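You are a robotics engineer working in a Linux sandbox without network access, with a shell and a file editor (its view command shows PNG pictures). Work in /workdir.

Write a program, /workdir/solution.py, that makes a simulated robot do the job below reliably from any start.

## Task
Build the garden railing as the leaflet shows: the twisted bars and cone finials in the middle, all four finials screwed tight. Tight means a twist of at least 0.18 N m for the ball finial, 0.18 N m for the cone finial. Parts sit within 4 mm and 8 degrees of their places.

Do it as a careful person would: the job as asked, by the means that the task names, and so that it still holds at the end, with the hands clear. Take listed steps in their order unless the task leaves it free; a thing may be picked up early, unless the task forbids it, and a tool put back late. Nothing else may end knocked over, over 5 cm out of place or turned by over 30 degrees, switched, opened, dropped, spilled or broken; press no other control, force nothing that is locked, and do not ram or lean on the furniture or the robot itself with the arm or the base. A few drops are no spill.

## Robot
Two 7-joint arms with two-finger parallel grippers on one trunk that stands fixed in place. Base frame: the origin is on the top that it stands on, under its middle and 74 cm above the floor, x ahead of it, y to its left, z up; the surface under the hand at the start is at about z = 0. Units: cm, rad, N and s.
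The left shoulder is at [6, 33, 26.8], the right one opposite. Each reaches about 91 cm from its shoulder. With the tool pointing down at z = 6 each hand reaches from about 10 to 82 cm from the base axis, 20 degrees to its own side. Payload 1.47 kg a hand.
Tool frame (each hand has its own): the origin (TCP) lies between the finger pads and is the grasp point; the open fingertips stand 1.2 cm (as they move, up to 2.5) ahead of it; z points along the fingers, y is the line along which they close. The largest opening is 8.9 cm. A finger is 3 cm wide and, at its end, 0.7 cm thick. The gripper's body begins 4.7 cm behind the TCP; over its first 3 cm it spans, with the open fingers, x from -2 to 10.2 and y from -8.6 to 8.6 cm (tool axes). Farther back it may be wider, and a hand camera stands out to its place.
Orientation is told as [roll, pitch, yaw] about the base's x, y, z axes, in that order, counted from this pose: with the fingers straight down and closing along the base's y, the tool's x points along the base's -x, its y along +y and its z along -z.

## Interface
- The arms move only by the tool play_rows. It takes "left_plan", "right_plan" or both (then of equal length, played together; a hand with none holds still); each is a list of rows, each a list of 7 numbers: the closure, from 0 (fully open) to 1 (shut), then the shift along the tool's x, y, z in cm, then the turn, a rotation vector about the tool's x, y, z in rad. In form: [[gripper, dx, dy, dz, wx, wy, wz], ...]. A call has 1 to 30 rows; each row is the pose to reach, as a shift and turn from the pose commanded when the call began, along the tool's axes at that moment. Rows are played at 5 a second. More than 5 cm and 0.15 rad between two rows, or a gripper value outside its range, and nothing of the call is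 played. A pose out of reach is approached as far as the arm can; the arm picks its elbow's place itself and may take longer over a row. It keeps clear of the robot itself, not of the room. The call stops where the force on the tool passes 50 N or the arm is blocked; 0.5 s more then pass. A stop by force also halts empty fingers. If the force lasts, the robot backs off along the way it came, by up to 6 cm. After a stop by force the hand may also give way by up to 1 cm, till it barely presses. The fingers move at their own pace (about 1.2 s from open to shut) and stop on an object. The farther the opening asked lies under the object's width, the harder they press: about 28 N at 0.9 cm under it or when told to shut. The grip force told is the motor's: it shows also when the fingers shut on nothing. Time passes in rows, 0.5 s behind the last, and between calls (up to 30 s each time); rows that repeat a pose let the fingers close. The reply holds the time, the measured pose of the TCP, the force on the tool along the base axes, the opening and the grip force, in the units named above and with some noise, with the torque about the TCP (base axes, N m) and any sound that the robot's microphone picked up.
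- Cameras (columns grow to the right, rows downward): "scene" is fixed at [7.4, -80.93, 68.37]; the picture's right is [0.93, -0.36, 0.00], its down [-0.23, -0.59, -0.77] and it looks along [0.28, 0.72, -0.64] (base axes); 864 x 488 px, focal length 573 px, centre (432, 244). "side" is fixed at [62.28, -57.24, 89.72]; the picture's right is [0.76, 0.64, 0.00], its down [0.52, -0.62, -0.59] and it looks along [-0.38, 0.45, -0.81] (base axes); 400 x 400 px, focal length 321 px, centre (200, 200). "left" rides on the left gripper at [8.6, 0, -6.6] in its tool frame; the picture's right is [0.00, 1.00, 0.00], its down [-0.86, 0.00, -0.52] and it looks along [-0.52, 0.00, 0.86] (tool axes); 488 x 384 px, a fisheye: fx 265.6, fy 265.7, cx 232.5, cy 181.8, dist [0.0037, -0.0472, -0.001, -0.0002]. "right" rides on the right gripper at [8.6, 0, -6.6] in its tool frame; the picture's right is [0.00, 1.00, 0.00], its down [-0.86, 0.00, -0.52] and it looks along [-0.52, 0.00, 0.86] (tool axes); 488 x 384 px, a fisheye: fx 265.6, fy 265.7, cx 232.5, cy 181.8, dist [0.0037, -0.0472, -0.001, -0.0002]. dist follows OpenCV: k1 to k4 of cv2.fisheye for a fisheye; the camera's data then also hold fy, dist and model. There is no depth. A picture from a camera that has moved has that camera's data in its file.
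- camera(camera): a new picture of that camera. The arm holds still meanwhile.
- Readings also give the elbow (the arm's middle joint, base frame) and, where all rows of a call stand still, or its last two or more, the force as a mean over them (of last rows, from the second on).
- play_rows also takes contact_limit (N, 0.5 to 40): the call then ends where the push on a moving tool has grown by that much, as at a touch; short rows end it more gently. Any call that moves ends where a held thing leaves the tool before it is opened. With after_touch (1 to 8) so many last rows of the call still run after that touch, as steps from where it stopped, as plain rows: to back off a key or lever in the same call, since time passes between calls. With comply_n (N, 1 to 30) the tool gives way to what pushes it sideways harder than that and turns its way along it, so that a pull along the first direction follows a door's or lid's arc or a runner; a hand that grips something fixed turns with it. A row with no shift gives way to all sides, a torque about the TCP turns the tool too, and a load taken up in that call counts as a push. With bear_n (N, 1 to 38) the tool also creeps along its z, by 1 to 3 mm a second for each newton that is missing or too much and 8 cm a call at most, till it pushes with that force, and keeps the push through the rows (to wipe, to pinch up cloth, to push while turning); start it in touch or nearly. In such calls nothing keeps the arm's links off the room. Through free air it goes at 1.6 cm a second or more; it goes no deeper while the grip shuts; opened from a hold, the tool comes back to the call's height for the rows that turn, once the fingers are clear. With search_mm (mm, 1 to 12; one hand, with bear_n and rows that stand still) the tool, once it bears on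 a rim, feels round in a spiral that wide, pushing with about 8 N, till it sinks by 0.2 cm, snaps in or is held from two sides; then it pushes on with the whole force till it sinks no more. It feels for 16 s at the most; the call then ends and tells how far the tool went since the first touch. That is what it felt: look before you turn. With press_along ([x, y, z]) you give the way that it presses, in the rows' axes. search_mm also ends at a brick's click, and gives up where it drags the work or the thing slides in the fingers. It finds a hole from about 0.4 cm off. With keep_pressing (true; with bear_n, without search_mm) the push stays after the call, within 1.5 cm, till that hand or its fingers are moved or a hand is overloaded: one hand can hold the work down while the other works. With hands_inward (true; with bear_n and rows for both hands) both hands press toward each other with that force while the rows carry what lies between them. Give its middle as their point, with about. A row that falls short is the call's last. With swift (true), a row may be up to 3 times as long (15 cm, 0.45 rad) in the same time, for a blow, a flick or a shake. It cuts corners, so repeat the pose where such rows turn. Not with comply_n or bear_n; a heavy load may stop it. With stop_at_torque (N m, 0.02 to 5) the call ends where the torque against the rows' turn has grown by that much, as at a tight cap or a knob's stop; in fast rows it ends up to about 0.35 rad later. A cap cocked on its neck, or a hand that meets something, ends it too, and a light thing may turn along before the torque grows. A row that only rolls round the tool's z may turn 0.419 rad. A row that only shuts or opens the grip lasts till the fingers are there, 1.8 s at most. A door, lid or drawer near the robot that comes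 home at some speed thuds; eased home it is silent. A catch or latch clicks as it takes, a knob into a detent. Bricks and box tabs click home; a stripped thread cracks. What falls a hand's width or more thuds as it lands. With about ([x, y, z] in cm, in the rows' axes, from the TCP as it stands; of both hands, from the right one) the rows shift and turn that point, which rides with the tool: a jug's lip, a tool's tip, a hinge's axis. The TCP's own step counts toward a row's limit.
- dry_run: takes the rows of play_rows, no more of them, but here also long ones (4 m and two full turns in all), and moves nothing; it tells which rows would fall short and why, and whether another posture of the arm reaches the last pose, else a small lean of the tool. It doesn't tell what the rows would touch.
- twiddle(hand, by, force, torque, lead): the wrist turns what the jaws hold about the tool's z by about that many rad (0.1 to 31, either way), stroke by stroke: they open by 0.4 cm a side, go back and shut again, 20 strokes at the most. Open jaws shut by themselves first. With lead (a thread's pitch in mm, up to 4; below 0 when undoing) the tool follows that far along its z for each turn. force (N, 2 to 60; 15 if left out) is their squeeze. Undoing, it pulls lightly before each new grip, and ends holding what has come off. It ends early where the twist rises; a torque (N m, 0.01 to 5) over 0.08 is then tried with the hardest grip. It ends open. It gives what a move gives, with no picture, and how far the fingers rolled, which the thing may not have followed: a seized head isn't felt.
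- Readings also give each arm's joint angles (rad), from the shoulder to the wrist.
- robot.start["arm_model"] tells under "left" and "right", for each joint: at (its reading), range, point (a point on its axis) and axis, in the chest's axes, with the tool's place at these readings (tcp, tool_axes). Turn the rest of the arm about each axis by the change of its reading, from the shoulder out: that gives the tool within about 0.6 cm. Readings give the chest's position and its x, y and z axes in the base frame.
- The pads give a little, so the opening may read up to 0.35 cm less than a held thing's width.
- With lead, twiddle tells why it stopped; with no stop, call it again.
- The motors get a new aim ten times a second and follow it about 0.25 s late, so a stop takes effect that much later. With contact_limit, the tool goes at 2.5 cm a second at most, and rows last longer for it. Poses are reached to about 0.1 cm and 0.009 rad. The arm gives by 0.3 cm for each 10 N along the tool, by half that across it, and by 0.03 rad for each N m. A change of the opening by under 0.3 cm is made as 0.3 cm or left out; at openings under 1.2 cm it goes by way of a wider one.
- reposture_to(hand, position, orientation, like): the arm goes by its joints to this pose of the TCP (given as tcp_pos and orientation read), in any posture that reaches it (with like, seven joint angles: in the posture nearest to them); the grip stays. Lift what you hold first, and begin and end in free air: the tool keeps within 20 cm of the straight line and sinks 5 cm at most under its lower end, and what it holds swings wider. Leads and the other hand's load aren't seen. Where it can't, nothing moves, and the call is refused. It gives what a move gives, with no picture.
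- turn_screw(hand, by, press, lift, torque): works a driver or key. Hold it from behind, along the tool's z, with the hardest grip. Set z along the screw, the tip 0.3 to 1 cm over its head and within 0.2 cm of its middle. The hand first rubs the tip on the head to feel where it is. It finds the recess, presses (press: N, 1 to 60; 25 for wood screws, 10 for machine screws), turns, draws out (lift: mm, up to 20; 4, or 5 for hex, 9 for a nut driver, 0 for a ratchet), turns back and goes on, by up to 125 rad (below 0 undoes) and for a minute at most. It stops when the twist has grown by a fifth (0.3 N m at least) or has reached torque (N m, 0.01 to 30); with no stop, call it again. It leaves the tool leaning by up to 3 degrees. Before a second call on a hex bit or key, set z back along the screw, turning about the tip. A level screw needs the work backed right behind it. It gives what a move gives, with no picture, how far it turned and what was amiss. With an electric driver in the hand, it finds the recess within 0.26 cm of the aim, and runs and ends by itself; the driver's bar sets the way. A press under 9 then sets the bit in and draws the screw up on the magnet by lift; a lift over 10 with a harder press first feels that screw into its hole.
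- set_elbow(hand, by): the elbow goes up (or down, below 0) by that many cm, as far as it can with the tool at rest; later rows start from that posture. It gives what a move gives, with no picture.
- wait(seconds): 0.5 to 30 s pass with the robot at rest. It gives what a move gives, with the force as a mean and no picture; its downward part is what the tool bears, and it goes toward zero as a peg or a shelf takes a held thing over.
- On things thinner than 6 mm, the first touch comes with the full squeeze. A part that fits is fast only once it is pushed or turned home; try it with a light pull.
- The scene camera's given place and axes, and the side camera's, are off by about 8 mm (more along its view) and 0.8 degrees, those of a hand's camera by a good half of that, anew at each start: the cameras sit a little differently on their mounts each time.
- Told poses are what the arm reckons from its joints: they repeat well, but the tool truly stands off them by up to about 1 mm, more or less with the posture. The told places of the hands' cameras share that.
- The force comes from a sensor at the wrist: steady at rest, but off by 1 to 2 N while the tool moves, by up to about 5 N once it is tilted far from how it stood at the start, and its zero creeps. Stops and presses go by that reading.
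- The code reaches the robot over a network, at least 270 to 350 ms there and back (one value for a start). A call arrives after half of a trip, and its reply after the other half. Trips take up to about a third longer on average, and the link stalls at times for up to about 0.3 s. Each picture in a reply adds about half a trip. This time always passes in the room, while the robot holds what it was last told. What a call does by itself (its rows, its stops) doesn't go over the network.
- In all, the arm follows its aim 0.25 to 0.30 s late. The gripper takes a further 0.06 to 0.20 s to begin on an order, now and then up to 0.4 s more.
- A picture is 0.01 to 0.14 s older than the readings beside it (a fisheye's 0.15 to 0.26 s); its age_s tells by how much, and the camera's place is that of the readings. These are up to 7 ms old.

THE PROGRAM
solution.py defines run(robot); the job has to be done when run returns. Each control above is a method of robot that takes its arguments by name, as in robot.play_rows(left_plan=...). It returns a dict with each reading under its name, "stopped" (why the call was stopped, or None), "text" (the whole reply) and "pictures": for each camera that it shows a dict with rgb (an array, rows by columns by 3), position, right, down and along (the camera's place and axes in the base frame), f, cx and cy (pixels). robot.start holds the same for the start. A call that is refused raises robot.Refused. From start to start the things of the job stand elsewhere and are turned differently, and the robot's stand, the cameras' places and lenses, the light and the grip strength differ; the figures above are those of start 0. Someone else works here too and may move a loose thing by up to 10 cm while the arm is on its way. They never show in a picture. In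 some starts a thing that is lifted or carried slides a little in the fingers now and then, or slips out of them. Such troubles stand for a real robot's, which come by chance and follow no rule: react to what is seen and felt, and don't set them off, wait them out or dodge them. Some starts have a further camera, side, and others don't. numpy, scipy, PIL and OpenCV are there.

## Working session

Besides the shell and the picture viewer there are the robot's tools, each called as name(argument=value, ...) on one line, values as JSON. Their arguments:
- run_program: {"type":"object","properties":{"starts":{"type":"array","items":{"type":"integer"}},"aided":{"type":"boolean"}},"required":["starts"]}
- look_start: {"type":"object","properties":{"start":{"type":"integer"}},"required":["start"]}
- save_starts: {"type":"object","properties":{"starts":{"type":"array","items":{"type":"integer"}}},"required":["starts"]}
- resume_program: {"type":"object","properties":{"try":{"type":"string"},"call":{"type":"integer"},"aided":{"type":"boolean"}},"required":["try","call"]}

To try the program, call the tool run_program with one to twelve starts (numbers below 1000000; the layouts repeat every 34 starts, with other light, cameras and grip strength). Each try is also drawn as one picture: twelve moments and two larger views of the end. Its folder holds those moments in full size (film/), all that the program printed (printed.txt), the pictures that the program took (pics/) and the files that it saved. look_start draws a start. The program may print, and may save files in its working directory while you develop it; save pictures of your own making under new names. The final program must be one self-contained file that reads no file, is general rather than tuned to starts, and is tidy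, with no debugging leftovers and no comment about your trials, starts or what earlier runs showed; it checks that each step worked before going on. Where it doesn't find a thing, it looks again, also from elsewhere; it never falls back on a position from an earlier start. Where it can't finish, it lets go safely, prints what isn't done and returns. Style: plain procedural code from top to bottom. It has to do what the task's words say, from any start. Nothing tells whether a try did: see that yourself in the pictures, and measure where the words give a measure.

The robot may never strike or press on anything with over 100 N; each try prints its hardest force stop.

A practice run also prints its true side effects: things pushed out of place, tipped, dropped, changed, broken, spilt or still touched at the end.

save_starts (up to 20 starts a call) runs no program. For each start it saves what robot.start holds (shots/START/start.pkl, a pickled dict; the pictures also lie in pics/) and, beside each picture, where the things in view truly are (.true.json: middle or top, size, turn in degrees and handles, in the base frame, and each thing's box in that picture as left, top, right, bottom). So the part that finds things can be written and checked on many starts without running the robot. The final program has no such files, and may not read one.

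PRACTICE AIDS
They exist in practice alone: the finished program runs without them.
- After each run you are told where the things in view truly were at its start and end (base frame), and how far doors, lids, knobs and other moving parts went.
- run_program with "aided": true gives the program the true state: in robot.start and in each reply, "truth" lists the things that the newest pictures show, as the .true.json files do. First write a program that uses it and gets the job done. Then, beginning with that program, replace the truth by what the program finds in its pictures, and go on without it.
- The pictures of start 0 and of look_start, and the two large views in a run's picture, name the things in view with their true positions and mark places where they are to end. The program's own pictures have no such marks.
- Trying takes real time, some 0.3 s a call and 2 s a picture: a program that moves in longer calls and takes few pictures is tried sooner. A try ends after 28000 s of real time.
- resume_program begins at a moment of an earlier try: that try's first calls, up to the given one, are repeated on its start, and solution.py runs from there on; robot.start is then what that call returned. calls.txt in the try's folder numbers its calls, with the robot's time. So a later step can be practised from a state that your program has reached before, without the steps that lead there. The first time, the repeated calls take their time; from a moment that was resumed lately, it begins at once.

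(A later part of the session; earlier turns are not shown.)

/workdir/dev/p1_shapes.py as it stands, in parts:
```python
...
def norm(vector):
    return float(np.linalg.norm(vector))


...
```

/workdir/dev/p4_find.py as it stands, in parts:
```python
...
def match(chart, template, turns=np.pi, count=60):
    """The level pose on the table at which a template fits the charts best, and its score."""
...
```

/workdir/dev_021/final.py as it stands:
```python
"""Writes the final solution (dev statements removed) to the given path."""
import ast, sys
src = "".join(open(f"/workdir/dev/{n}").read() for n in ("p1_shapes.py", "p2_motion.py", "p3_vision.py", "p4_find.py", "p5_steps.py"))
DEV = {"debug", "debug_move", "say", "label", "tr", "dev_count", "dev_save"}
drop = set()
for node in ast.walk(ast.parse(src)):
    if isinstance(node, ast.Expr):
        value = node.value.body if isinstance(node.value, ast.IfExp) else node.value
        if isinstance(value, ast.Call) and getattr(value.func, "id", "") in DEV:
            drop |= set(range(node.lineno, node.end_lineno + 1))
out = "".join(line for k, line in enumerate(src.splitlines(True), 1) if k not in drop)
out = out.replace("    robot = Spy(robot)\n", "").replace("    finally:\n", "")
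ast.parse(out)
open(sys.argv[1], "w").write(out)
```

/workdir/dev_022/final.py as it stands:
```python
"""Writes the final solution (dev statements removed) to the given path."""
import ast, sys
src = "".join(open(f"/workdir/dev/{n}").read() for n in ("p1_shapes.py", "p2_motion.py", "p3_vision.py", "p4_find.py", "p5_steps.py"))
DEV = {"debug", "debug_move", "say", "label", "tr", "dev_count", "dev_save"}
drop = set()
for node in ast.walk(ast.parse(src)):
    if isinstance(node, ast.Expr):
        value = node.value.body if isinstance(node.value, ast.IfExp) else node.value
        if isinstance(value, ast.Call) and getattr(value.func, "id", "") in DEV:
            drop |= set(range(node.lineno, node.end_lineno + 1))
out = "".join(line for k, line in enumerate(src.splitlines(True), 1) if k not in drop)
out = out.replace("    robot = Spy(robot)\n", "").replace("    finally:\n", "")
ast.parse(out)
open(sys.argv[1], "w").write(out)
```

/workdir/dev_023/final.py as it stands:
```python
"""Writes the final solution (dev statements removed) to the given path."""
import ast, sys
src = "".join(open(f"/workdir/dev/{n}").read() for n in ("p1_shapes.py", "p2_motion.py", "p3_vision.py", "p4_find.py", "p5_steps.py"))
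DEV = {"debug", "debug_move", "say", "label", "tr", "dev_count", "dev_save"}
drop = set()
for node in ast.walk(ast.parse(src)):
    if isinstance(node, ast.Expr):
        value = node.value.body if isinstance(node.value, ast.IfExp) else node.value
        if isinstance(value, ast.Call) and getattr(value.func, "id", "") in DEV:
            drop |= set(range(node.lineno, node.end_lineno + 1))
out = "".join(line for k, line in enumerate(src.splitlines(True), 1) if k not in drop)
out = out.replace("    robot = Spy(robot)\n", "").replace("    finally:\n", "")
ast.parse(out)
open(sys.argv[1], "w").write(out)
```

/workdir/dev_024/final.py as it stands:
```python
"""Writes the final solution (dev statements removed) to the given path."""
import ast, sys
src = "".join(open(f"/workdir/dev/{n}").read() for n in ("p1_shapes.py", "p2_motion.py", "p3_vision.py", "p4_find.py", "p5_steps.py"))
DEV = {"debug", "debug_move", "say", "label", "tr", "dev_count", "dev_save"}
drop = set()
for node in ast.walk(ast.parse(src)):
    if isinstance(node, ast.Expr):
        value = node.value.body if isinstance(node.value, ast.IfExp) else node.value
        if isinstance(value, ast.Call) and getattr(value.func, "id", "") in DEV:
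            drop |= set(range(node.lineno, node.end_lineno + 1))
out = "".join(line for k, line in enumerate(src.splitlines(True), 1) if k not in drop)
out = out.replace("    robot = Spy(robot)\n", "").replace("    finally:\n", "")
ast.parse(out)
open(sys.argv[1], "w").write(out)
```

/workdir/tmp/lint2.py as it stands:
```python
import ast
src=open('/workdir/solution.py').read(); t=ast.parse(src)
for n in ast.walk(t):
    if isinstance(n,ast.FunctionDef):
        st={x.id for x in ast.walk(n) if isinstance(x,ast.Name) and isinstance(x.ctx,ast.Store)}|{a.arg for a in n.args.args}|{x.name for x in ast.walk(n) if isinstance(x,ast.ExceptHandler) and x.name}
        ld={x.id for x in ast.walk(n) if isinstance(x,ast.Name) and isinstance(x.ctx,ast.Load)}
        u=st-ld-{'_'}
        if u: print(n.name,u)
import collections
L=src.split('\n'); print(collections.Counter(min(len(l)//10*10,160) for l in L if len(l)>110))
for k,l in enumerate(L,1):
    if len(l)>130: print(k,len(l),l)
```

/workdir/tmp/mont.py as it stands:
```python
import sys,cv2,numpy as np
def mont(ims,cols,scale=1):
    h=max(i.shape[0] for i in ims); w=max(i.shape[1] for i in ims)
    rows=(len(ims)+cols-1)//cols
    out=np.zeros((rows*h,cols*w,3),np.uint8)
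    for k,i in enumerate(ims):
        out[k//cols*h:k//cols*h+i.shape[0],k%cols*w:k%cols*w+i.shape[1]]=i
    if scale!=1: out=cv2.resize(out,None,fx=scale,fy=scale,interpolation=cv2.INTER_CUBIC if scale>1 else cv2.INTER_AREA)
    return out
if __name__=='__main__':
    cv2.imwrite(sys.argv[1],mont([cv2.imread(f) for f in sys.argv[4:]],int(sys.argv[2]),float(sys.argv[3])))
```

```bash
cd /workdir; cat tmp/env.py; cat tmp/u10.py; ls runs | wc -l; grep -h "identify" runs/025_start41[0-3]/log.txt | grep "'[bc][0-9]" | cut -c1-170 | head -40
```

```text
import sys,pickle
sys.path.insert(0,'/workdir/tmp')
src=''.join(open(f'/workdir/dev/{n}').read() for n in open('/workdir/dev/parts.txt').read().split())
exec(src)
from mont import mont
def load(run):
    d=pickle.load(open(f'/workdir/runs/{run}/data.pkl' if not run.endswith('pkl') else run,'rb')); S.clear(); S.update({'tried':[]}|d['S'],leeway=0.0)
    import glob
    files=[f for f in sorted(glob.glob(f'/workdir/runs/{run}/pics/*.png'),key=lambda f:int(f.split('/')[-1].split('_')[0])) if not f.split('/')[-1].startswith('000')]
    for p,f in zip(d['pics'],files): p['file']=f
    return d
def rgb_of(p): return p['rgb'] if 'rgb' in p else cv2.imread(p['file'])[:,:,::-1].copy()
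def view_of(p):
    v=dict(p,rgb=rgb_of(p)); v['dist']=[float(k) for k in v['dist']]; v['image']=cv2.GaussianBlur(np.float32(v['rgb']),(0,0),.6); v['free']=np.ones(v['image'].shape[:2],np.uint8)
    if v['hand']: remount(v)
    return v
def overlay(v,items,box=None,sc=3,g=.7):
    x0,y0,x1,y1=box or (0,0,v['rgb'].shape[1],v['rgb'].shape[0])
    im=np.uint8(255*(v['rgb'][y0:y1,x0:x1,::-1]/255.)**g); im=cv2.resize(im,None,fx=sc,fy=sc,interpolation=cv2.INTER_CUBIC)
    for it in items:
        if isinstance(it,np.ndarray): px=project(v,it)
        else:
            m=outline(v,apply(it[1],it[0]['points']),it[0])
            if not m: continue
            px=m[3]
        for p in px:
            q=((p-(x0,y0)+.5)*sc-.5)
            if abs(q).max()<1e4: cv2.circle(im,(int(q[0]*16),int(q[1]*16)),16,(0,255,0),-1,cv2.LINE_AA,4)
    return im
def save(ims,cols): cv2.imwrite('/workdir/tmp/a.png',mont(ims,cols,1))
def truths(d):
    allt={}
    for T in [d['start'].get('truth',[])]+[p['truth'] or [] for p in d['pics']]:
        for t in T: allt[t['name'],tuple(np.round(np.array(t['centre'])/2)) if t['name'] not in ('foot rail','railing leaflet','bar block','rail rest') else 0]=t
    out=[]
    for t in allt.values():
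        if not any(u['name']==t['name'] and norm(np.array(u['centre'])-t['centre'])<1 for u in out): out.append(t)
    return out
SURVEY=[136,137,138,139,140,141,142,144,145,153,157,158]
KIND={'foot rail':'foot','plain bar':'plain','twisted bar':'twisted','copper knuckle':'knuckle','straight rail':'straight','scrolled rail':'scrolled','ball finial':'ball','cone finial':'cone','bar block':'block','rail rest':'rest','railing leaflet':'leaflet'}
HALF={'foot':2.3,'plain':9.5,'twisted':9.5,'knuckle':1.5,'straight':.4,'scrolled':1.6,'ball':1.95,'cone':2.75,'block':2,'rest':.6,'leaflet':13.3}
LOG=[]
def debug(*a): LOG.append(a)
def compare(things,T):
    out=[]
    for t in things:
        grp=[g for g in (RAILS,BARS,('knuckle',),FINIALS) if t['kind'] in g]
        if not grp: continue
        C=[u for u in T if KIND[u['name']] in grp[0]]
        if not C: out.append(t['kind'][:3]+'?'); continue
        mid=apply(t['pose'],(0,0,HALF[t['kind']])); u=min(C,key=lambda u:norm(mid-u['centre']))
        e=mid-u['centre']; tl=np.degrees(lean(t['pose'])); dt=abs(tl-u['tilt'])
        if t['kind'] in('knuckle','straight'): dt=min(dt,abs(180-tl-u['tilt']))
        bad=norm(e)>.6 or dt>15 or KIND[u['name']]!=t['kind']
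        out.append((bad,f"{'BAD ' if bad else ''}{t['kind'][:3]}{'/'+u['name'][:3] if KIND[u['name']]!=t['kind'] else ''} e{norm(e[:2]):.1f},{e[2]:.1f} t{tl:.0f}/{u['tilt']}"))
    return out
exec(open('/workdir/tmp/env.py').read())
D=pickle.load(open('tmp/bars.pkl','rb')); rat=[]; rng=np.random.default_rng(0)
for e in D:
    V=[dict(v,image=np.float32(v['image'])) for v in e['views']]
    S['block']={'pose':nudged(e['block'],rng.normal(size=6)*(.2,.2,0,0,0,.01))}
    R=np.array([sum(ripple(v,fit_in_block('plain',x,V)[0]) for v in V) for x in BLOCK_X])
    s=[r[1]-r[3] for r in e['rows']]; t=[0,2] if s[0]+s[2]>s[1]+s[3] else [1,3]; p=[i for i in range(4) if i not in t]
    rat.append(R[t].min()/R[p].max())
print(len(rat),np.sort(rat)[:8].round(2),np.median(rat))
147
[40 p8] identify [26.948 15.419  1.3  ] [('c1.8', 0.8), ('c1.5', 0.78), ('b1.5', 0.68), ('c1.8', 0.64)]
[40 p8] identify [15.049 25.739  1.3  ] [('b0.0', 0.82), ('c0.0', 0.81), ('b1.5', 0.57), ('b1.5', 0.54)]
[40 p8] identify [17.216 33.686  1.3  ] [('c0.0', 0.78), ('b0.0', 0.71), ('b1.5', 0.58), ('c1.5', 0.53)]
[40 p8] identify [12.287 17.976  1.3  ] [('b1.5', 0.77), ('c1.8', 0.65), ('c1.5', 0.63), ('c0.0', 0.59)]
[189 p31] identify [15.222 25.519  1.3  ] [('b0.0', 0.9), ('c0.0', 0.83), ('b1.5', 0.54), ('b1.5', 0.53)]
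[189 p31] identify [26.898 15.401  1.3  ] [('c1.8', 0.82), ('c1.5', 0.73), ('b1.5', 0.66), ('c1.5', 0.59)]
[189 p31] identify [17.411 33.425  1.3  ] [('c0.0', 0.85), ('b0.0', 0.75), ('b1.5', 0.59), ('c1.5', 0.54)]
[189 p31] identify [12.205 17.969  1.3  ] [('b1.5', 0.87), ('c1.5', 0.7), ('c1.8', 0.67), ('c0.0', 0.59)]
[35 p8] identify [32.83  35.042  1.3  ] [('c1.8', 0.76), ('c1.5', 0.73), ('b1.5', 0.66), ('c1.5', 0.6)]
[35 p8] identify [20.873 22.922  1.3  ] [('b1.5', 0.69), ('c1.8', 0.6), ('c1.5', 0.58), ('c0.0', 0.54)]
[35 p8] identify [11.821  7.074  1.3  ] [('c0.0', 0.69), ('b0.0', 0.66), ('b1.5', 0.5), ('b1.5', 0.46)]
[35 p8] identify [21.769 13.044  1.3  ] [('b1.5', 0.74), ('c1.5', 0.64), ('c1.8', 0.61), ('c0.0', 0.59)]
[35 p8] identify [ 13.945 -58.907  17.   ] [('b1.5', 0.02), ('c2.3', 0.01), ('b0.0', -0.05), ('b2.2', -0.05)]
[159 p28] identify [32.807 35.01   1.3  ] [('c1.8', 0.8), ('c1.5', 0.71), ('b1.5', 0.68), ('c1.5', 0.6)]
[159 p28] identify [21.819 12.953  1.3  ] [('b1.5', 0.82), ('c1.5', 0.69), ('c1.8', 0.66), ('b1.5', 0.56)]
[159 p28] identify [20.792 22.908  1.3  ] [('b1.5', 0.81), ('c1.5', 0.68), ('c1.8', 0.67), ('b1.5', 0.57)]
[159 p28] identify [11.922  7.069  1.3  ] [('c0.0', 0.8), ('b0.0', 0.72), ('b1.5', 0.5), ('b1.5', 0.48)]
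[42 p8] identify [29.101 11.639  1.3  ] [('c1.8', 0.78), ('c1.5', 0.76), ('b1.5', 0.67), ('c1.5', 0.63)]
[42 p8] identify [21.257 12.908  1.3  ] [('b1.5', 0.79), ('c1.8', 0.68), ('c1.5', 0.67), ('c0.0', 0.62)]
[42 p8] identify [23.307 32.491  1.3  ] [('c1.8', 0.78), ('c1.5', 0.73), ('b1.5', 0.72), ('b1.5', 0.63)]
[42 p8] identify [23.497 22.277  1.3  ] [('c0.0', 0.85), ('b0.0', 0.83), ('b1.5', 0.57), ('b1.5', 0.55)]
[190 p29] identify [23.607 22.111  1.3  ] [('b0.0', 0.88), ('c0.0', 0.8), ('b1.5', 0.53), ('b1.5', 0.52)]
[190 p29] identify [21.253 12.934  1.3  ] [('b1.5', 0.85), ('c1.5', 0.7), ('c1.8', 0.67), ('b1.5', 0.6)]
[190 p29] identify [29.004 11.648  1.3  ] [('c1.8', 0.83), ('c1.5', 0.7), ('b1.5', 0.67), ('c1.5', 0.61)]
[190 p29] identify [23.207 32.564  1.3  ] [('c1.8', 0.84), ('c1.5', 0.71), ('b1.5', 0.67), ('b1.5', 0.62)]
[37 p8] identify [17.128 25.838  1.3  ] [('c0.0', 0.73), ('b0.0', 0.72), ('b1.5', 0.54), ('b1.5', 0.49)]
[37 p8] identify [21.937 13.718  1.3  ] [('c1.8', 0.71), ('c1.5', 0.69), ('b1.5', 0.63), ('c1.8', 0.59)]
[37 p8] identify [11.186 17.591  1.3  ] [('b1.5', 0.65), ('c1.5', 0.53), ('c1.8', 0.53), ('b1.5', 0.52)]
[37 p8] identify [32.666 37.483  1.3  ] [('c1.8', 0.73), ('c1.5', 0.72), ('b1.5', 0.67), ('c1.5', 0.63)]
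[214 p31] identify [17.311 25.619  1.3  ] [('b0.0', 0.86), ('c0.0', 0.8), ('b1.5', 0.52), ('b1.5', 0.49)]
[214 p31] identify [32.642 37.449  1.3  ] [('c1.8', 0.82), ('c1.5', 0.72), ('b1.5', 0.67), ('c1.8', 0.63)]
[214 p31] identify [21.839 13.666  1.3  ] [('c1.8', 0.8), ('c1.5', 0.73), ('b1.5', 0.65), ('c1.8', 0.59)]
[214 p31] identify [11.087 17.585  1.3  ] [('b1.5', 0.8), ('c1.5', 0.65), ('c1.8', 0.58), ('c0.0', 0.56)]
```

```bash
cd /workdir; cat > tmp/u11.py <<'E'
import glob,re,numpy as np
out=[]
for f in sorted(glob.glob('runs/0[12]*_start*/log.txt')):
    L=open(f).read().split('\n')
    try: end=next(i for i,l in enumerate(L) if '] stock' in l)
    except StopIteration: continue
    ids=[]
    for l in L[:end]:
        m=re.match(r'\[(\d+) p(\d+)\] identify \[([^\]]*)\] (.*)',l)
        if m and re.search(r"'[bc]\d",m[4]):
            p=np.array(m[3].split(),float); sc=eval(m[4])
            b=max([s for k,s in sc if k[0]=='b'],default=min(s for k,s in sc)); c=max([s for k,s in sc if k[0]=='c'],default=min(s for k,s in sc))
            if max(b,c)>.5:
                ids=[e for e in ids if np.linalg.norm(e[0][:2]-p[:2])>2]+[(p,b-c,max(b,c))]
    ids=sorted(ids,key=lambda e:-e[2])[:4]
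    if len(ids)==4:
        d=sorted(e[1] for e in ids); out.append((round(d[2]-d[1],2),f.split('/')[1],np.round(d,2)))
out.sort(key=lambda e:e[0])
print(len(out)); [print(o) for o in out[:12]]; print(np.median([o[0] for o in out]))
E
python3 tmp/u11.py
```

```text
69
(0.09, '018_start225', array([-0.08, -0.03,  0.06,  0.12]))
(0.09, '021_start293', array([-0.15, -0.05,  0.04,  0.1 ]))
(0.1, '025_start416', array([-0.1 , -0.08,  0.02,  0.06]))
(0.12, '022_start321', array([-0.15, -0.13, -0.01,  0.11]))
(0.13, '020_start264', array([-0.19, -0.03,  0.1 ,  0.12]))
(0.13, '022_start324', array([-0.11, -0.05,  0.08,  0.14]))
(0.13, '023_start348', array([-0.18, -0.08,  0.05,  0.12]))
(0.13, '023_start355', array([-0.13, -0.11,  0.02,  0.1 ]))
(0.14, '019_start246', array([-0.16, -0.06,  0.08,  0.12]))
(0.14, '022_start323', array([-0.15, -0.1 ,  0.04,  0.13]))
(0.15, '020_start267', array([-0.15, -0.08,  0.07,  0.11]))
(0.15, '023_start342', array([-0.15, -0.11,  0.04,  0.15]))
0.21
```

```bash
cd /workdir; rm -rf dev_026; cp -r dev dev_026; python3 dev/final.py solution.py; cp solution.py dev_026/solution_final.py; python3 tmp/lint.py -v; python3 tmp/lint2.py; grep -n "debug\|say(\|label(\|Spy\|dev_\|open(\|truth\|pickle" solution.py; diff dev_024/solution_final.py solution.py | head -220; cat tmp/m1.py
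```

```text
unused [] longest 120 lines 2632
Counter({110: 135, 120: 9})
111a112
> TWIST_PITCH = 1.8  # from one ridge of a twisted bar to the next
1582a1584,1594
> def ripple(view, frame):
>     """How strongly the picture's brightness along a bar in this pose rises and falls in step with a twist."""
>     heights = np.arange(3.5, 12, 0.1)
>     window, axis = np.hanning(len(heights)), apply(frame, heights[:, None] * UP)
>     across = np.cross(frame[:3, 2], view["eye"][:3, 3] - axis.mean(0))
>     points = axis[:, None] + np.linspace(-0.7, 0.7, 11)[:, None] * across / norm(across)
>     grey = np.log(sample(view["image"], project(view, points)).mean(2) + 10)
>     wave = window * np.exp(2j * np.pi * heights / TWIST_PITCH)
>     return abs(wave @ (grey - np.average(grey, 0, window))).mean() / window.sum()
> 
> 
1585,1591c1597,1607
<     frame = S["block"]["pose"]
<     for side in (1, -1):
<         yaws = heading(side * frame[:3, 1]) + np.array([0, 0.4, -0.4, 0.8, -0.8])
<         views = views + view_at(frame[:3, 3] + 9 * UP, (27, 32, 38), yaws, (-0.2, 0.1))
<     twist = [fit_in_block("twisted", x, views)[1] - fit_in_block("plain", x, views)[1] for x in BLOCK_X]
<     S["block"]["bars"] = ["twisted" if amount >= sorted(twist)[2] else "plain" for amount in twist]
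<     return views
---
>     frame, close = S["block"]["pose"], []
>     for turns in ((0, 0.4, -0.4, 0.8, -0.8), (0.3, -0.3, 0.6, -0.6)):
>         for side in (1, -1):
>             yaws = heading(side * frame[:3, 1]) + np.array(turns)
>             close += view_at(frame[:3, 3] + 9 * UP, (27, 32, 38), yaws, (-0.2, 0.1))
>         bars = [fit_in_block("plain", x, close or views)[0] for x in BLOCK_X]
>         twist = [sum(ripple(view, bar) for view in close) for bar in bars]
>         if sorted(twist)[2] > 1.4 * sorted(twist)[1]:
>             S["block"]["bars"] = ["twisted" if amount >= sorted(twist)[2] else "plain" for amount in twist]
>             return views + close
>     raise Astray("the twisted bars cannot be told from the plain ones")
1724c1740
<             height, slants = 13.1 if kind == "twisted" else 10, [(tilt, 1, 0, 0) for tilt in (0.55, 0.8, 1.0)]
---
>             height, slants = 13.1 if kind == "twisted" else 10, [(1.0, 1, 0, 0), (0.85, 1, 0, 0.5), (0.7, 1, 0, 2)]
1776c1792
<     back = np.cross(across, UP) * np.sign(np.cross(across, UP) @ (tool[:3, 0] + 0.5 * tool[:3, 2]))
---
>     back = np.cross(across, UP) * np.sign(np.cross(across, UP) @ tool[:3, 0])
1780,1781c1796,1797
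<     for more in (0, -1, 1, -2, 2, -3, 3, 4, 5, 6, 0):
<         shifts = [(away + more) * back + side * 3.0 * across for side in (1, -1)]
---
>     for more in (0, -1, 1, -2, 2, -3, 3, -4, 4, -5, 5, -6, 6, 0):
>         shifts = [max(away + more, -5.5) * back + side * 3.0 * across for side in (1, -1)]
2168a2185,2192
> def tip_shows(view, held):
>     """How much lighter the picture is just beyond the end of a held bar than just short of it (0 to 1)."""
>     corners = project(view, apply(view["tool"] @ held, level(rectangle(0.57, 0.57), 0)))
>     pixels = corners[np.argsort(corners[:, 1])[:2]].mean(0) + np.array([[(0, -1.5), (0, 1.5)]])
>     beyond, short = sample(view["image"], pixels)[0].mean(1) + 5
>     return np.clip(beyond / short - 1, 0, 1) * sample(view["free"], pixels)[0, 0]
> 
> 
2185,2186c2209,2211
<             merit = quality - 0.03 * abs(shift) - 0.01 * slid - min(0.3 * abs(swung), 0.09)
<             fits.append((merit, x + (shift, 0, -slid, 0, swung, 0), nudged(start, x) @ back))
---
>             held, doubt = nudged(start, x) @ back, 0.03 * abs(shift) + 0.01 * slid + min(0.3 * abs(swung), 0.09)
>             merit = quality - doubt + (0.25 * max(tip_shows(view, held) for view in views) if kind in BARS else 0)
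>             fits.append((merit, x + (shift, 0, -slid, 0, swung, 0), held))
2201,2202c2226,2227
<         quality, x, held = best((0, 0.05, -0.05, 0.12, -0.12), 0.1, 1e-4, 0.05)
<         if quality < 0.65:
---
>         quality, x, held = best(np.linspace(-0.25, 0.25, 11), 0.1, 1e-4, 0.05)
>         if quality < 0.8:
2232a2258,2264
> def slant(hold):
>     """A level vector from a held bar's end toward the camera, which grows as a leaning hand flattens the view."""
>     eye = (tool_now(hold["hand"]) @ LENS - held_pose(hold))[:3, 3]
>     far = norm(eye[:2])
>     return eye * (1, 1, 0) / far * np.clip(far / eye[2] - 0.45, 0, 1.2) * (hold["kind"] in BARS)
> 
> 
2234c2266
<     """Looks at the held part and its seat from two sides. Returns the seat."""
---
>     """Looks at the held part and its seat from two sides. Returns the seat; a flat view shows that a little near."""
2243c2275
<     return measure_seat(hold, views, x) @ flat_pose(x, 0, SEAT_Z[kind], spin)
---
>     return shifted(measure_seat(hold, views, x) @ flat_pose(x, 0, SEAT_Z[kind], spin), -0.22 * slant(hold))
2316,2319c2348,2355
<     """Sets the part lightly on one spot after another, the likeliest first, till it goes in."""
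<     spots = np.stack(np.meshgrid(*[np.linspace(-0.4, 0.4, 33)] * 2), -1)
<     chance = sum(weight * np.exp(-0.5 * (spots ** 2).sum(2) / spread ** 2)
<                  for weight, spread in ((1, 0.07), (0.06, 0.16)))
---
>     """Sets the part lightly on one spot after another, the likeliest first, till it goes in.
> 
>     A flat view leaves more doubt along the line of sight. Misses before the last sighting still count a little.
>     """
>     spots, along = np.stack(np.meshgrid(*[np.linspace(-0.4, 0.4, 33)] * 2), -1), 1.7 * slant(hold) @ seat[:3, :2]
>     square = (spots ** 2).sum(2) - (spots @ along) ** 2 / (1 + along @ along)
>     chance = sum(weight * np.exp(-0.5 * square / spread ** 2) for weight, spread in ((1, 0.07), (0.06, 0.16)))
>     left = hold["unmissed"] = np.sqrt(hold.get("unmissed", np.ones_like(chance)))
2324,2326c2360,2362
<         chance[abs(spots - (inverse(seat) @ held_pose(hold))[:2, 3]).max(2) < 0.06] *= 0.4 if angle else 0.1
<         aim = spots[np.unravel_index(cv2.blur(chance, (5, 5)).argmax(), chance.shape)]
<         chance[abs(spots - aim).max(2) < 0.06] *= 0.6
---
>         left[abs(spots - (inverse(seat) @ held_pose(hold))[:2, 3]).max(2) < 0.06] *= 0.4 if angle else 0.1
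>         aim = spots[np.unravel_index(cv2.blur(chance * left, (5, 5)).argmax(), chance.shape)]
>         left[abs(spots - aim).max(2) < 0.06] *= 0.6
2483c2519
<         seat = seat @ flat_pose(0, 0, 0, (0, 0, 0.1, -0.1, 0)[attempt] * (kind in BARS))
---
>         seat = seat @ flat_pose(0, 0, 0, (0, 0, 0.1, -0.1, 0)[attempt] * (kind == "twisted"))
exec(open('/workdir/tmp/mock.py').read())
import glob
for run in ('019_start239','019_start240','019_start245','019_start246','019_start247','019_start249','016_start201'):
    R=mock(run); out=[]
    for kind,x in STEPS[-4:]:
        have=[t for t in built() if t['kind']==kind and t['seat'][0,3]==x]
        thing=have[0] if have else {'kind':kind,'pose':foot()@pose((x,0,19.3))}
        if not have: S['things'].append(thing)
        R.width=GRIPS[kind][1]; R.torque=False; t0=time.time(); R.calls.clear()
        ok=fasten(thing,x); out.append((kind[0],x,ok,S['busy'][0],R.calls.count('swing'),R.calls.count('twiddle'),round(time.time()-t0,1)))
    print(run,out,[l for l in LOG if 'route' in l[0] or 'failed' in l[0]])
```

```bash
cd /workdir; cat dev/p2_motion.py
```

```text
# ---------------------------------------------------------------- arms: kinematics and clearance

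OPEN, EMPTY = 8.88, 0.3  # the widest opening, and the one under which the fingers hold nothing
SLIP = 4.0  # how far a bar may have slid down in the fingers
GIVE_UP = 3  # after so many failures a pose is not tried again in the same step
PARKED = np.array([0, -0.6, 0, 1.6, 0, 1.2, 0])
STANCES = [(0, 0), (0.5, 0), (-0.5, 0), (1.1, 0), (-1.1, 0), (0, 2.7), (0, -2.7), (0, 1.9), (0, -1.9)]  # see postures
LENS = pose((8.6, 0, -6.6), np.array([[0, 1, 0], [-0.8559, 0, -0.5172], [-0.5172, 0, 0.8559]]).T)


def load_arms(start):
    for hand in HANDS:
        model = start["arm_model"][hand]
        axes = np.array(model["axis"], float)
        axes /= np.linalg.norm(axes, axis=1)[:, None]
        left, _, right = np.linalg.svd(np.array(model["tool_axes"], float).T)
        S["arm"][hand] = {"axes": axes, "cross": np.array([np.cross(np.eye(3), axis) for axis in axes]),
                          "points": np.array(model["point"], float), "at": np.array(model["at"], float),
                          "range": np.array(model["range"], float), "tool": pose(model["tcp"], left @ right),
                          "chest": np.array(start["chest position"], float)}


def shoulder(hand):
    return S["arm"][hand]["points"][0] + S["arm"][hand]["chest"]


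def chain(hand, joints):
    """For each row of joint angles: a point on every joint axis, the axes, and the tool's pose."""
    arm = S["arm"][hand]
    axes, place = np.tile(np.eye(3), (len(joints), 1, 1)), np.tile(arm["chest"], (len(joints), 1))
    points, directions = [], []
    for k in range(7):
        point, cross, angle = arm["points"][k], arm["cross"][k], (joints[:, k] - arm["at"][k])[:, None, None]
        points.append(axes @ point + place)
        directions.append(axes @ arm["axes"][k])
        axes = axes @ (np.eye(3) + np.sin(angle) * cross + (1 - np.cos(angle)) * (cross @ cross))
        place = points[-1] - axes @ point
    tools = np.tile(np.eye(4), (len(joints), 1, 1))
    tools[:, :3, :3], tools[:, :3, 3] = axes, place
    return np.stack(points, 1), np.stack(directions, 1), tools @ arm["tool"]


def solve(hand, joints, goals, rounds, weights=np.ones(7)):
    """Damped least squares from the given angles; returns the angles and whether they reach the goals."""
    joints = joints.copy()
    for _ in range(rounds + 1):
        points, axes, tools = chain(hand, joints)
        miss = np.hstack([(goals[:, :3, 3] - tools[:, :3, 3]) / 30,
                          turn_vector(goals[:, :3, :3] @ tools[:, :3, :3].transpose(0, 2, 1))])
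        jacobian = np.concatenate([np.cross(axes, tools[:, None, :3, 3] - points) / 30, axes], 2)
        weighted = jacobian * weights[:, None]
        square = jacobian.transpose(0, 2, 1) @ weighted + 2e-4 * np.eye(6)
        step = (weighted @ np.linalg.solve(square, miss[:, :, None]))[:, :, 0]
        joints += step * np.minimum(1, 0.5 / np.maximum(abs(step).max(1), 1e-9))[:, None]
    return joints, np.linalg.norm(miss, axis=1) < 0.004


def slack(hand, joints):
    """How far each posture is from a joint's end or from a stretched elbow."""
    ends = S["arm"][hand]["range"]
    return np.minimum(np.minimum(joints - ends[:, 0], ends[:, 1] - joints).min(-1), joints[..., 3] - 0.42)


def postures(hand, goals, swivel, flip):
    """Elbow-up postures for the goals, with the upper arm's roll at the swivel, or else the forearm's at the flip."""
    arm = S["arm"][hand]
    joints = np.tile([0, -0.2, swivel, 2.4 if flip else 1.9, flip, -0.8 if flip else 1.4, 0], (len(goals), 1))
    wrist = goals[:, :3, 3] - 20 * goals[:, :3, 2] - shoulder(hand)
    now = chain(hand, joints)[2][:, :3, 3] - shoulder(hand)
    joints[:, 0] = wrap(np.arctan2(wrist[:, 1], wrist[:, 0]) - np.arctan2(now[:, 1], now[:, 0])) * arm["axes"][0, 2]
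    _, axes, tools = chain(hand, joints)
    twist = tools[:, :3, :3].transpose(0, 2, 1) @ goals[:, :3, :3]
    joints[:, 6] = (np.arctan2(twist[:, 1, 0] - twist[:, 0, 1], twist[:, 0, 0] + twist[:, 1, 1])
                    * (axes[:, 6] * tools[:, :3, 2]).sum(1))
    joints, good = solve(hand, joints, goals, 16, np.array([1, 1, flip != 0, 1, flip == 0, 1, 1.0]))
    joints[:, ::2] = wrap(joints[:, ::2])
    return joints, good


def follow(hand, joints, starts, goals, steps):
    """The postures that the arm passes on straight tool moves, and whether it gets through."""
    passed, good = [], np.ones(len(joints), bool)
    spin = turn_vector(starts[:, :3, :3].transpose(0, 2, 1) @ goals[:, :3, :3])
    for share in np.arange(1, steps + 1) / steps:
        now = starts * (1 - share) + goals * share
        now[:, :3, :3] = starts[:, :3, :3] @ Rotation.from_rotvec(spin * share).as_matrix()
        before = joints
        joints, reached = solve(hand, joints, now, 3)
        good &= reached & (abs(joints - before).max(1) < 0.7) & (slack(hand, joints) > 0.06)
        passed.append(joints)
    return np.stack(passed, 1), good


def hand_spheres(gap):
    """Spheres (x, y, z, radius) that cover the gripper, in the tool frame."""
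    tip, inner = tip_ahead(gap), gap / 2
    finger = [(0.35, 0.35, 0.36, (-1.2, -0.4, 0.4, 1.2)), (0.35, 1.1, 0.4, (-1.15, 0, 1.15)),
              (0.7, 2.2, 0.8, (-0.85, 0.85)), (0.7, 3.5, 0.9, (-0.8, 0.8)), (1.4, 5.0, 1.4, (-0.6, 0.6)),
              (2.8, 6.6, 1.9, (0,))]
    spheres = [(x, side * (inner + out), tip - back, radius)
               for side in (1, -1) for out, back, radius, xs in finger for x in xs]
    spheres += [(0, y, -6.7, 2.1) for y in (-3, -1, 1, 3)] + [(0, y, -10, 3.2) for y in (-3.2, 0, 3.2)]
    spheres += [(0, 0, z, 4.6) for z in (-13.5, -18, -22, -26)] + [(0, y, -15, 1.6) for y in (-5.2, 5.2)]
    spheres += [(-3.9, y, z, 1.7) for y in (-0.9, 0.9) for z in (-8.7, -11)]
    spheres += [(8.8, 0, -7.1, 2.3), (6.6, 0, -9.4, 1.4), (4.6, 0, -10.9, 1.4)]
    return np.array(spheres, float)


def load_spheres(kind, held):
    """Spheres that cover a part held at this pose in the tool frame."""
    if kind in PROFILES:
        own = np.array([(0, 0, z, r) for r, z in PROFILES[kind] if r - 0.3 < z < PROFILES[kind][-1][1] - r + 0.3])
    elif kind in BARS:
        own = np.array([(0, 0, z, 0.7) for z in np.linspace(0.7 - SLIP, 18.3, 16)])
    else:
        own = [(x, y, 0.4, 0.45) for x in np.linspace(-13.4, 13.4, 21) for y in (-0.8, 0.8)]
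        own = np.array(own + [(x, 0, 1.7, 1.7) for x in (-14, 14) if kind == "scrolled"])
    return np.column_stack([apply(held, own[:, :3]), own[:, 3]])


def link_spheres(points, axes):
    """Spheres along forearm and wrist (the first seven) and upper arm, for the output of chain."""
    base, elbow, wrist = points[:, 1], points[:, 3], points[:, 5]
    centres = [wrist, wrist + 5 * axes[:, 5], wrist - 5 * axes[:, 5]]
    centres += [wrist + (elbow - wrist) * share for share in (0.2, 0.4, 0.6, 0.8)]
    centres += [elbow + 4 * axes[:, 3], elbow - 4 * axes[:, 3], elbow * 0.7 + base * 0.3, elbow * 0.4 + base * 0.6]
    return np.stack(centres, 1), np.array([5.5, 5, 5, 6.5, 6.5, 7, 7.5, 7, 7, 7.5, 7.5])


def other(hand):
    return HANDS[1 - HANDS.index(hand)]


def column(hand):
    """The arm's base, with the distance that the robot keeps from it."""
    base = shoulder(hand)
    return [(pose(base * (1, 1, 0.2)), (0, 0, 5.3), 7.7), (pose(base * (1, 1, 0.7)), (0, 0, 9), 7.0),
            (pose(base * (1, 1, 0) + (0.9, 0, 0)), (0, 0, 3), 7.7),
            (pose(base * (1, 1, 0) + (-7, 0, 3.5)), (2, 1, 1), 1.5)]


def boxes_of(thing):
    """Rounded boxes (frame, half sizes, rounding) that cover a thing."""
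    return [(thing["pose"] @ pose(middle, turn((sum(roll), 0, 0))), half, rounding)
            for middle, half, rounding, *roll in BOXES[thing["kind"]]]


def solid_boxes(skip=()):
    """Rounded boxes for the robot's post and the things on the table."""
    boxes = [(pose((0, 0, 4)), (0, 0, 4), 5.5), (pose((-3, 0, 10)), (6, 2, 0.5), 2), (pose((-6, 0, 45)), (4, 0, 35), 3)]
    return boxes + [box for thing in besides(*skip) for box in boxes_of(thing)]


def fixtures(skip=()):
    return solid_boxes(skip) + S["room"]


def obstacles(hand, skip=(), alone=False):
    """The fixtures and the other arm, as it stands or, for a hand that works alone, as it is parked."""
    points, axes, tools = chain(other(hand), (PARKED if alone else joints_now(other(hand)))[None])
    centres, radii = link_spheres(points, axes)
    margin = 6.7 if alone or S["parked"][other(hand)] else 1
    arm = [(pose(centre), (0, 0, 0), radius + margin)
           for centre, radius in zip([*centres[0], shoulder(other(hand))], [*radii, 7])]
    arm += [(frame, half, rounding + 1.5) for frame, half, rounding in column(other(hand))]
    return fixtures(skip) + arm + [(tools[0] @ pose((2.5, 0, -12)), (5, 5, 12), 4.5)]


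def box_distance(boxes, centres):
    """Distance of each point from the nearest box."""
    nearest = np.full(centres.shape[:-1], np.inf, np.float32)
    centres = centres.astype(np.float32)
    for frame, half, rounding in boxes:
        out = abs((centres - np.float32(frame[:3, 3])) @ np.float32(frame[:3, :3])) - np.float32(half)
        inside = np.minimum(np.maximum(np.maximum(out[..., 0], out[..., 1]), out[..., 2]), 0)
        np.maximum(out, 0, out=out)
        np.minimum(nearest, np.sqrt(np.einsum("...k,...k", out, out)) + inside - rounding, out=nearest)
    return nearest


def arm_spheres(hand, joints, spheres):
    """For each posture the centres of these tool spheres and then of the links' spheres, and the radii of all."""
    points, axes, tools = chain(hand, joints)
    links, link_radii = link_spheres(points, axes)
    centres = np.concatenate([spheres[:, :3] @ tools[:, :3, :3].transpose(0, 2, 1) + tools[:, None, :3, 3], links], 1)
    return centres, np.concatenate([spheres[:, 3] + np.clip(-spheres[:, 2] - 3, 0, 10) * 0.06, link_radii + 0.8])


def eased(room, leeway):
    """Room that is short of 1 cm, made to look less short."""
    return room + leeway * np.maximum(1 - room, 0) / 2


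def clearance(hand, joints, spheres, boxes, floor=0.0, leeway=0.0):
    """For each posture, the least room of the arm with these tool spheres.

    floor lowers the table for the fingers; leeway lets the arm come nearer to itself, which the robot watches anyway.
    """
    centres, radii = arm_spheres(hand, joints, spheres)
    lowered = floor * np.concatenate([spheres[:, 2] > -2.2, np.zeros(len(radii) - len(spheres))])
    room = np.minimum(box_distance(boxes, centres), centres[..., 2] + lowered) - radii
    own = box_distance(column(hand), centres[:, :-6]) - radii[:-6]
    upper = (np.linalg.norm(centres[:, :len(spheres) + 3, None] - centres[:, None, -4:], axis=3).min(2)
             - radii[:len(spheres) + 3] - 5)
    return np.minimum(room.min(1), eased(np.minimum(own.min(1), upper.min(1)), leeway))


def failures(hand, option):
    """How often this hand has failed at the last pose of the option."""
    gaps = [apart(tool, option["path"][-1]) for failed_hand, tool in S["failed"] if failed_hand == hand]
    return sum(distance < 2 and angle < 0.3 for distance, angle in gaps)


def blame(option, times=1):
    S["failed"] += [(option["hand"], option["path"][-1])] * times


def choose(hand, options, gap, skip=(), alone=False, floor=1.5, stances=STANCES):
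    """Ranks options {"path": tool poses, "cost": number} by whether the arm can follow them, and by their room."""
    spheres, boxes, ranked = hand_spheres(gap), obstacles(hand, skip, alone), {}
    counts = [failures(hand, option) for option in options]
    options = [dict(option, cost=option["cost"] + 4 * count)
               for option, count in zip(options, counts) if count < GIVE_UP]
    for swivel, flip in stances:
        todo = [k for k in range(len(options)) if k not in ranked or ranked[k]["room"] < 1.0]
        if not todo:
            break
        paths = np.array([options[k]["path"] for k in todo])
        joints, good = postures(hand, paths[:, 0], swivel, flip)
        good &= slack(hand, joints) > 0.1
        todo, paths, passed = np.array(todo)[good], paths[good], joints[good][:, None]
        if not len(todo):
            continue
        good = np.ones(len(todo), bool)
        for leg in range(paths.shape[1] - 1):
            distance, angle = np.max([apart(path[leg], path[leg + 1]) for path in paths], 0)
            steps = int(np.clip(max(distance / 2.5, angle / 0.25), 1, 8))
            more, through = follow(hand, passed[:, -1], paths[:, leg], paths[:, leg + 1], steps)
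            passed, good = np.concatenate([passed, more], 1), good & through
        for k, row in zip(todo[good], passed[good]):
            room, ease = clearance(hand, row, spheres, boxes, floor, S["leeway"]).min(), slack(hand, row).min()
            score = 2 * min(room, 1.0) + 0.3 * min(room, 3.0) + 2 * min(ease, 0.4) - 20 * (room <= 0)
            score -= 0.3 * abs(swivel) + 2 * abs(flip) + options[k]["cost"]
            if k not in ranked or score > ranked[k]["score"]:
                ranked[k] = dict(options[k], hand=hand, joints=row[0], room=room, score=score, flip=flip)
    return sorted(ranked.values(), key=lambda option: -option["score"])


# ---------------------------------------------------------------- arms: moves

def keep(reply):
    S["reply"] = reply
    return reply


def reading(hand, name):
    return np.array(S["reply"][f"{hand}_{name}"], float)


def joints_now(hand):
    return reading(hand, "joint angles")


def gap_now(hand):
    return float(reading(hand, "finger_gap"))


def tool_now(hand):
    roll, pitch, yaw = reading(hand, "orientation")
    return tool_pose(reading(hand, "tcp_pos"), yaw, pitch, roll)


def pause(seconds=0.5):
    return keep(S["robot"].wait(seconds=seconds))


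def play(hand, poses, gap=None, **how):
    """Plays one row per pose. Returns why the call was stopped, or None."""
    if gap is not None:
        S["closure"][hand] = float(np.clip(1 - gap / OPEN, 0, 1))
    reply = keep(S["robot"].play_rows(**{f"{hand}_plan": rows_for(hand, poses)}, **how))
    distance, angle = apart(tool_now(hand), poses[-1])
    short = "bear_n" not in how and (distance > 0.6 or angle > 0.05)
    S["aim"][hand] = tool_now(hand) if reply["stopped"] or short or "bear_n" in how else poses[-1]
    debug_move(hand, reply, short)
    return reply["stopped"] or ("fell short" if short else None)


def slide(hand, goal, gap=None, step=2.5, **how):
    """A straight tool move. Returns why it was stopped, or None."""
    start = S["aim"][hand]
    distance, angle = apart(start, goal)
    count = int(np.ceil(max(distance / step, angle / 0.12, 1e-6)))
    poses = [between(start, goal, (k + 1) / count) for k in range(count)]
    for first in range(0, count, 24):
        stopped = play(hand, poses[first:first + 24], gap, **how)
        if stopped:
            return stopped
    return None


def set_gap(hand, gap):
    play(hand, [S["aim"][hand]], gap)
    return gap_now(hand)


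def hoists(hand, posture, tool, heights, spheres, boxes, stray=0):
    """For each height a (tool pose, posture) that a straight and clear move up from this one leads to, or None.

    To get out of a cramped place, the move may stray so far to any side, and then pass things more closely.
    """
    home = (shoulder(hand) - tool[:3, 3]) * (1, 1, 0)
    far, tops = norm(home), []
    for height in heights:
        rise = max(height - tool[2, 3], 0)
        reach = np.sqrt(max(60 ** 2 - max(height - 2, 0) ** 2, 400))
        pull = np.clip(far - reach - 6, 0, rise) if far > 30 else -min(30 - far, rise)
        shifts = [home / far * pull * share for share in ((0, 0.5, 1) if far > 26 else (1, 0.5, 0))]
        shifts += [min(stray, rise) * turn((0, 0, angle))[:, 0] for angle in spins(8) if stray]
        tops += [shifted(raised(tool, rise), shift) for shift in shifts]
    tops = np.array(tops)
    passed, good = follow(hand, np.tile(posture, (len(tops), 1)), np.tile(tool, (len(tops), 1, 1)), tops, 12)
    good |= np.linalg.norm(tops[:, :3, 3] - tool[:3, 3], axis=1) < 0.01
    room = clearance(hand, np.vstack([posture, *passed]), spheres, boxes)
    least = min(room[0] - 0.2, 0.3 if stray else 1.0)
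    good &= room[1:].reshape(len(tops), -1).min(1) > (least if stray or room[0] <= 0 else max(least, 0))
    return [next(((tops[k], passed[k, -1]) for k in row if good[k]), None)
            for row in np.arange(len(tops)).reshape(len(heights), -1)]


def swing_room(hand, stops, spheres, boxes):
    """The least room on joint moves through the postures.

    Less of it is asked for close to a cramped first or last posture, and more of it by the light leaflet.
    """
    passed = np.vstack([np.linspace(a, b, int(4 + 9 * abs(b - a).max())) for a, b in zip(stops, stops[1:])])
    rooms = [clearance(hand, passed, spheres, boxes)]
    for leaflet in of_kind("leaflet"):
        centres, radii = arm_spheres(hand, passed, spheres)
        rooms.append(0.55 * ((box_distance(boxes_of(leaflet), centres) - radii).min(1) - 1))
    excuses = [[0.8 - room[end] - 4 * abs(passed - passed[end]).max(1) for end in (0, -1)] for room in rooms]
    return (np.array(rooms) + np.maximum(np.max(excuses, 1), 0)).min()


def moving_spheres(hand, load):
    """Spheres that cover the gripper as it stands, and those of its load."""
    spheres = hand_spheres(max(gap_now(hand), OPEN * (1 - S["closure"][hand])))
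    return spheres if load is None else np.vstack([spheres, load])


def route(hand, joints, goal, load, detour, stray):
    """A clear way to a posture: up, across by the joints, and down.

    Returns the top of the way up and the postures across, or None.
    """
    spheres, boxes, start = moving_spheres(hand, load), obstacles(hand), S["aim"][hand]
    heights = [h for h in range(8, 60, 4) if h > min(start[2, 3], goal[2, 3]) - 4]
    ups = hoists(hand, joints_now(hand), start, heights, spheres, boxes, stray)
    downs = hoists(hand, joints, goal, heights, spheres, boxes)
    ways = [(up[0], [up[1], down[1]]) for up, down in zip(ups, downs) if up and down]
    detours = []
    for top, (first, last) in [ways[k] for k in S["dice"].integers(len(ways), size=60)] if ways else ():
        via = (first + last) / 2 + S["dice"].normal(size=7) * (0.4, 0.4, 0.2, 0.4, 0.2, 0.4, 1.2)
        detours += [(top, [first, via, last])] * bool(slack(hand, via) > 0.1)
    best, least, ample = None, 0.3, 2.5 if load is None else 1.6
    for way in detours if detour else ways + detours:
        if least > (ample if detour or len(way[1]) == 2 else 1.0):
            break
        room = swing_room(hand, way[1], spheres, boxes)
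        if room > least + 0.3:
            best, least = way, room
    return best


def swing(hand, joints, retries=2):
    """Moves by the joints, in pieces so short that the robot takes the direct way. Returns whether it got there."""
    start = joints_now(hand)
    points, _, tools = chain(hand, np.linspace(start, joints, 9))
    places = tools[:, :3, 3]
    bulge = places - np.linspace(places[0], places[-1], 9)
    if np.linalg.norm(bulge, axis=1).max() > 14 or bulge[:, 2].min() < -3.5:
        return swing(hand, (start + joints) / 2, retries) and swing(hand, joints, retries)
    angles = Rotation.from_matrix(tools[-1, :3, :3] @ DOWNWARD).as_euler("xyz")
    try:
        reply = keep(S["robot"].reposture_to(hand=hand, position=places[-1].tolist(), orientation=angles.tolist(),
                                             like=joints.tolist()))
    except S["robot"].Refused:
        debug("refused", start.round(1), joints.round(1))
        return retries > 0 and swing(hand, (start + joints) / 2, retries - 1) and swing(hand, joints, retries - 1)
    S["aim"][hand] = tool_now(hand) if reply["stopped"] else tools[-1]
    debug_move(hand, reply, False)
    reached = chain(hand, joints_now(hand)[None])[0][0]
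    return not reply["stopped"] and np.linalg.norm(reached - points[-1], axis=1).max() < 7


def glide(hand, goal, load):
    """A straight tool move that feels its way if it passes close to anything. Returns why it was stopped, or None."""
    passed, _ = follow(hand, joints_now(hand)[None], S["aim"][hand][None], goal[None], 16)
    if clearance(hand, passed[0], moving_spheres(hand, load), obstacles(hand)).min() > 1.5:
        return slide(hand, goal, step=4)
    debug("glide", S["aim"][hand][:3, 3], goal[:3, 3])
    return slide(hand, goal, contact_limit=8)


def travel(hand, option, load=None):
    """Takes the hand to the first pose of a ranked option. Returns whether it got there."""
    goal = option["path"][0]
    for attempt in range(3):
        ways = (route(hand, option["joints"], goal, load, attempt > 0, stray) for stray in (0, 6, 12))
        way = next(filter(None, ways), None)
        if way is None or load is not None and gap_now(hand) < EMPTY:
            debug("no route")
            return False
        top, stops = way
        debug("detour", attempt) if len(stops) > 2 else None
        S["parked"][hand] = False
        if apart(top, S["aim"][hand])[0] > 0.3 and glide(hand, top, load):
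            continue
        if all(swing(hand, posture) for posture in stops[1:]):
            return apart(S["aim"][hand], goal)[0] < 0.15 or not glide(hand, goal, load)
    return False


def rows_for(hand, poses):
    steps = [inverse(S["aim"][hand]) @ goal for goal in poses]
    return [[S["closure"][hand], *map(float, step[:3, 3]), *map(float, turn_vector(step[:3, :3]))] for step in steps]


def in_reach(hand, poses):
    rows = rows_for(hand, poses)
    return not rows or "every row is in reach" in S["robot"].dry_run(**{f"{hand}_plan": rows})["text"]


def go(ranked, load=None, least=0.0, tries=6):
    """Travels to the best option that has room and a clear way, and returns it; None if there is none."""
    for option in [option for option in ranked if option["room"] > least][:tries]:
        arrived = travel(option["hand"], option, load)
        if load is not None and gap_now(option["hand"]) < EMPTY:
            raise Astray("the part has left the fingers")
        if arrived and in_reach(option["hand"], option["path"][1:]):
            return option
        blame(option, GIVE_UP if arrived else 1)
        debug("option failed", option["path"][0][:3, 3], option["room"])
    return None


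def park(hand):
    """Folds the arm high over its own base."""
    joints = np.r_[PARKED[:6], np.clip(joints_now(hand)[6], -2.6, 2.6)]
    if not S["parked"][hand]:
        S["parked"][hand] = travel(hand, {"path": chain(hand, joints[None])[2], "joints": joints})
        debug("parked", hand, S["parked"][hand])


def employ(hand):
    park(other(hand))
    S["busy"] = hand
```

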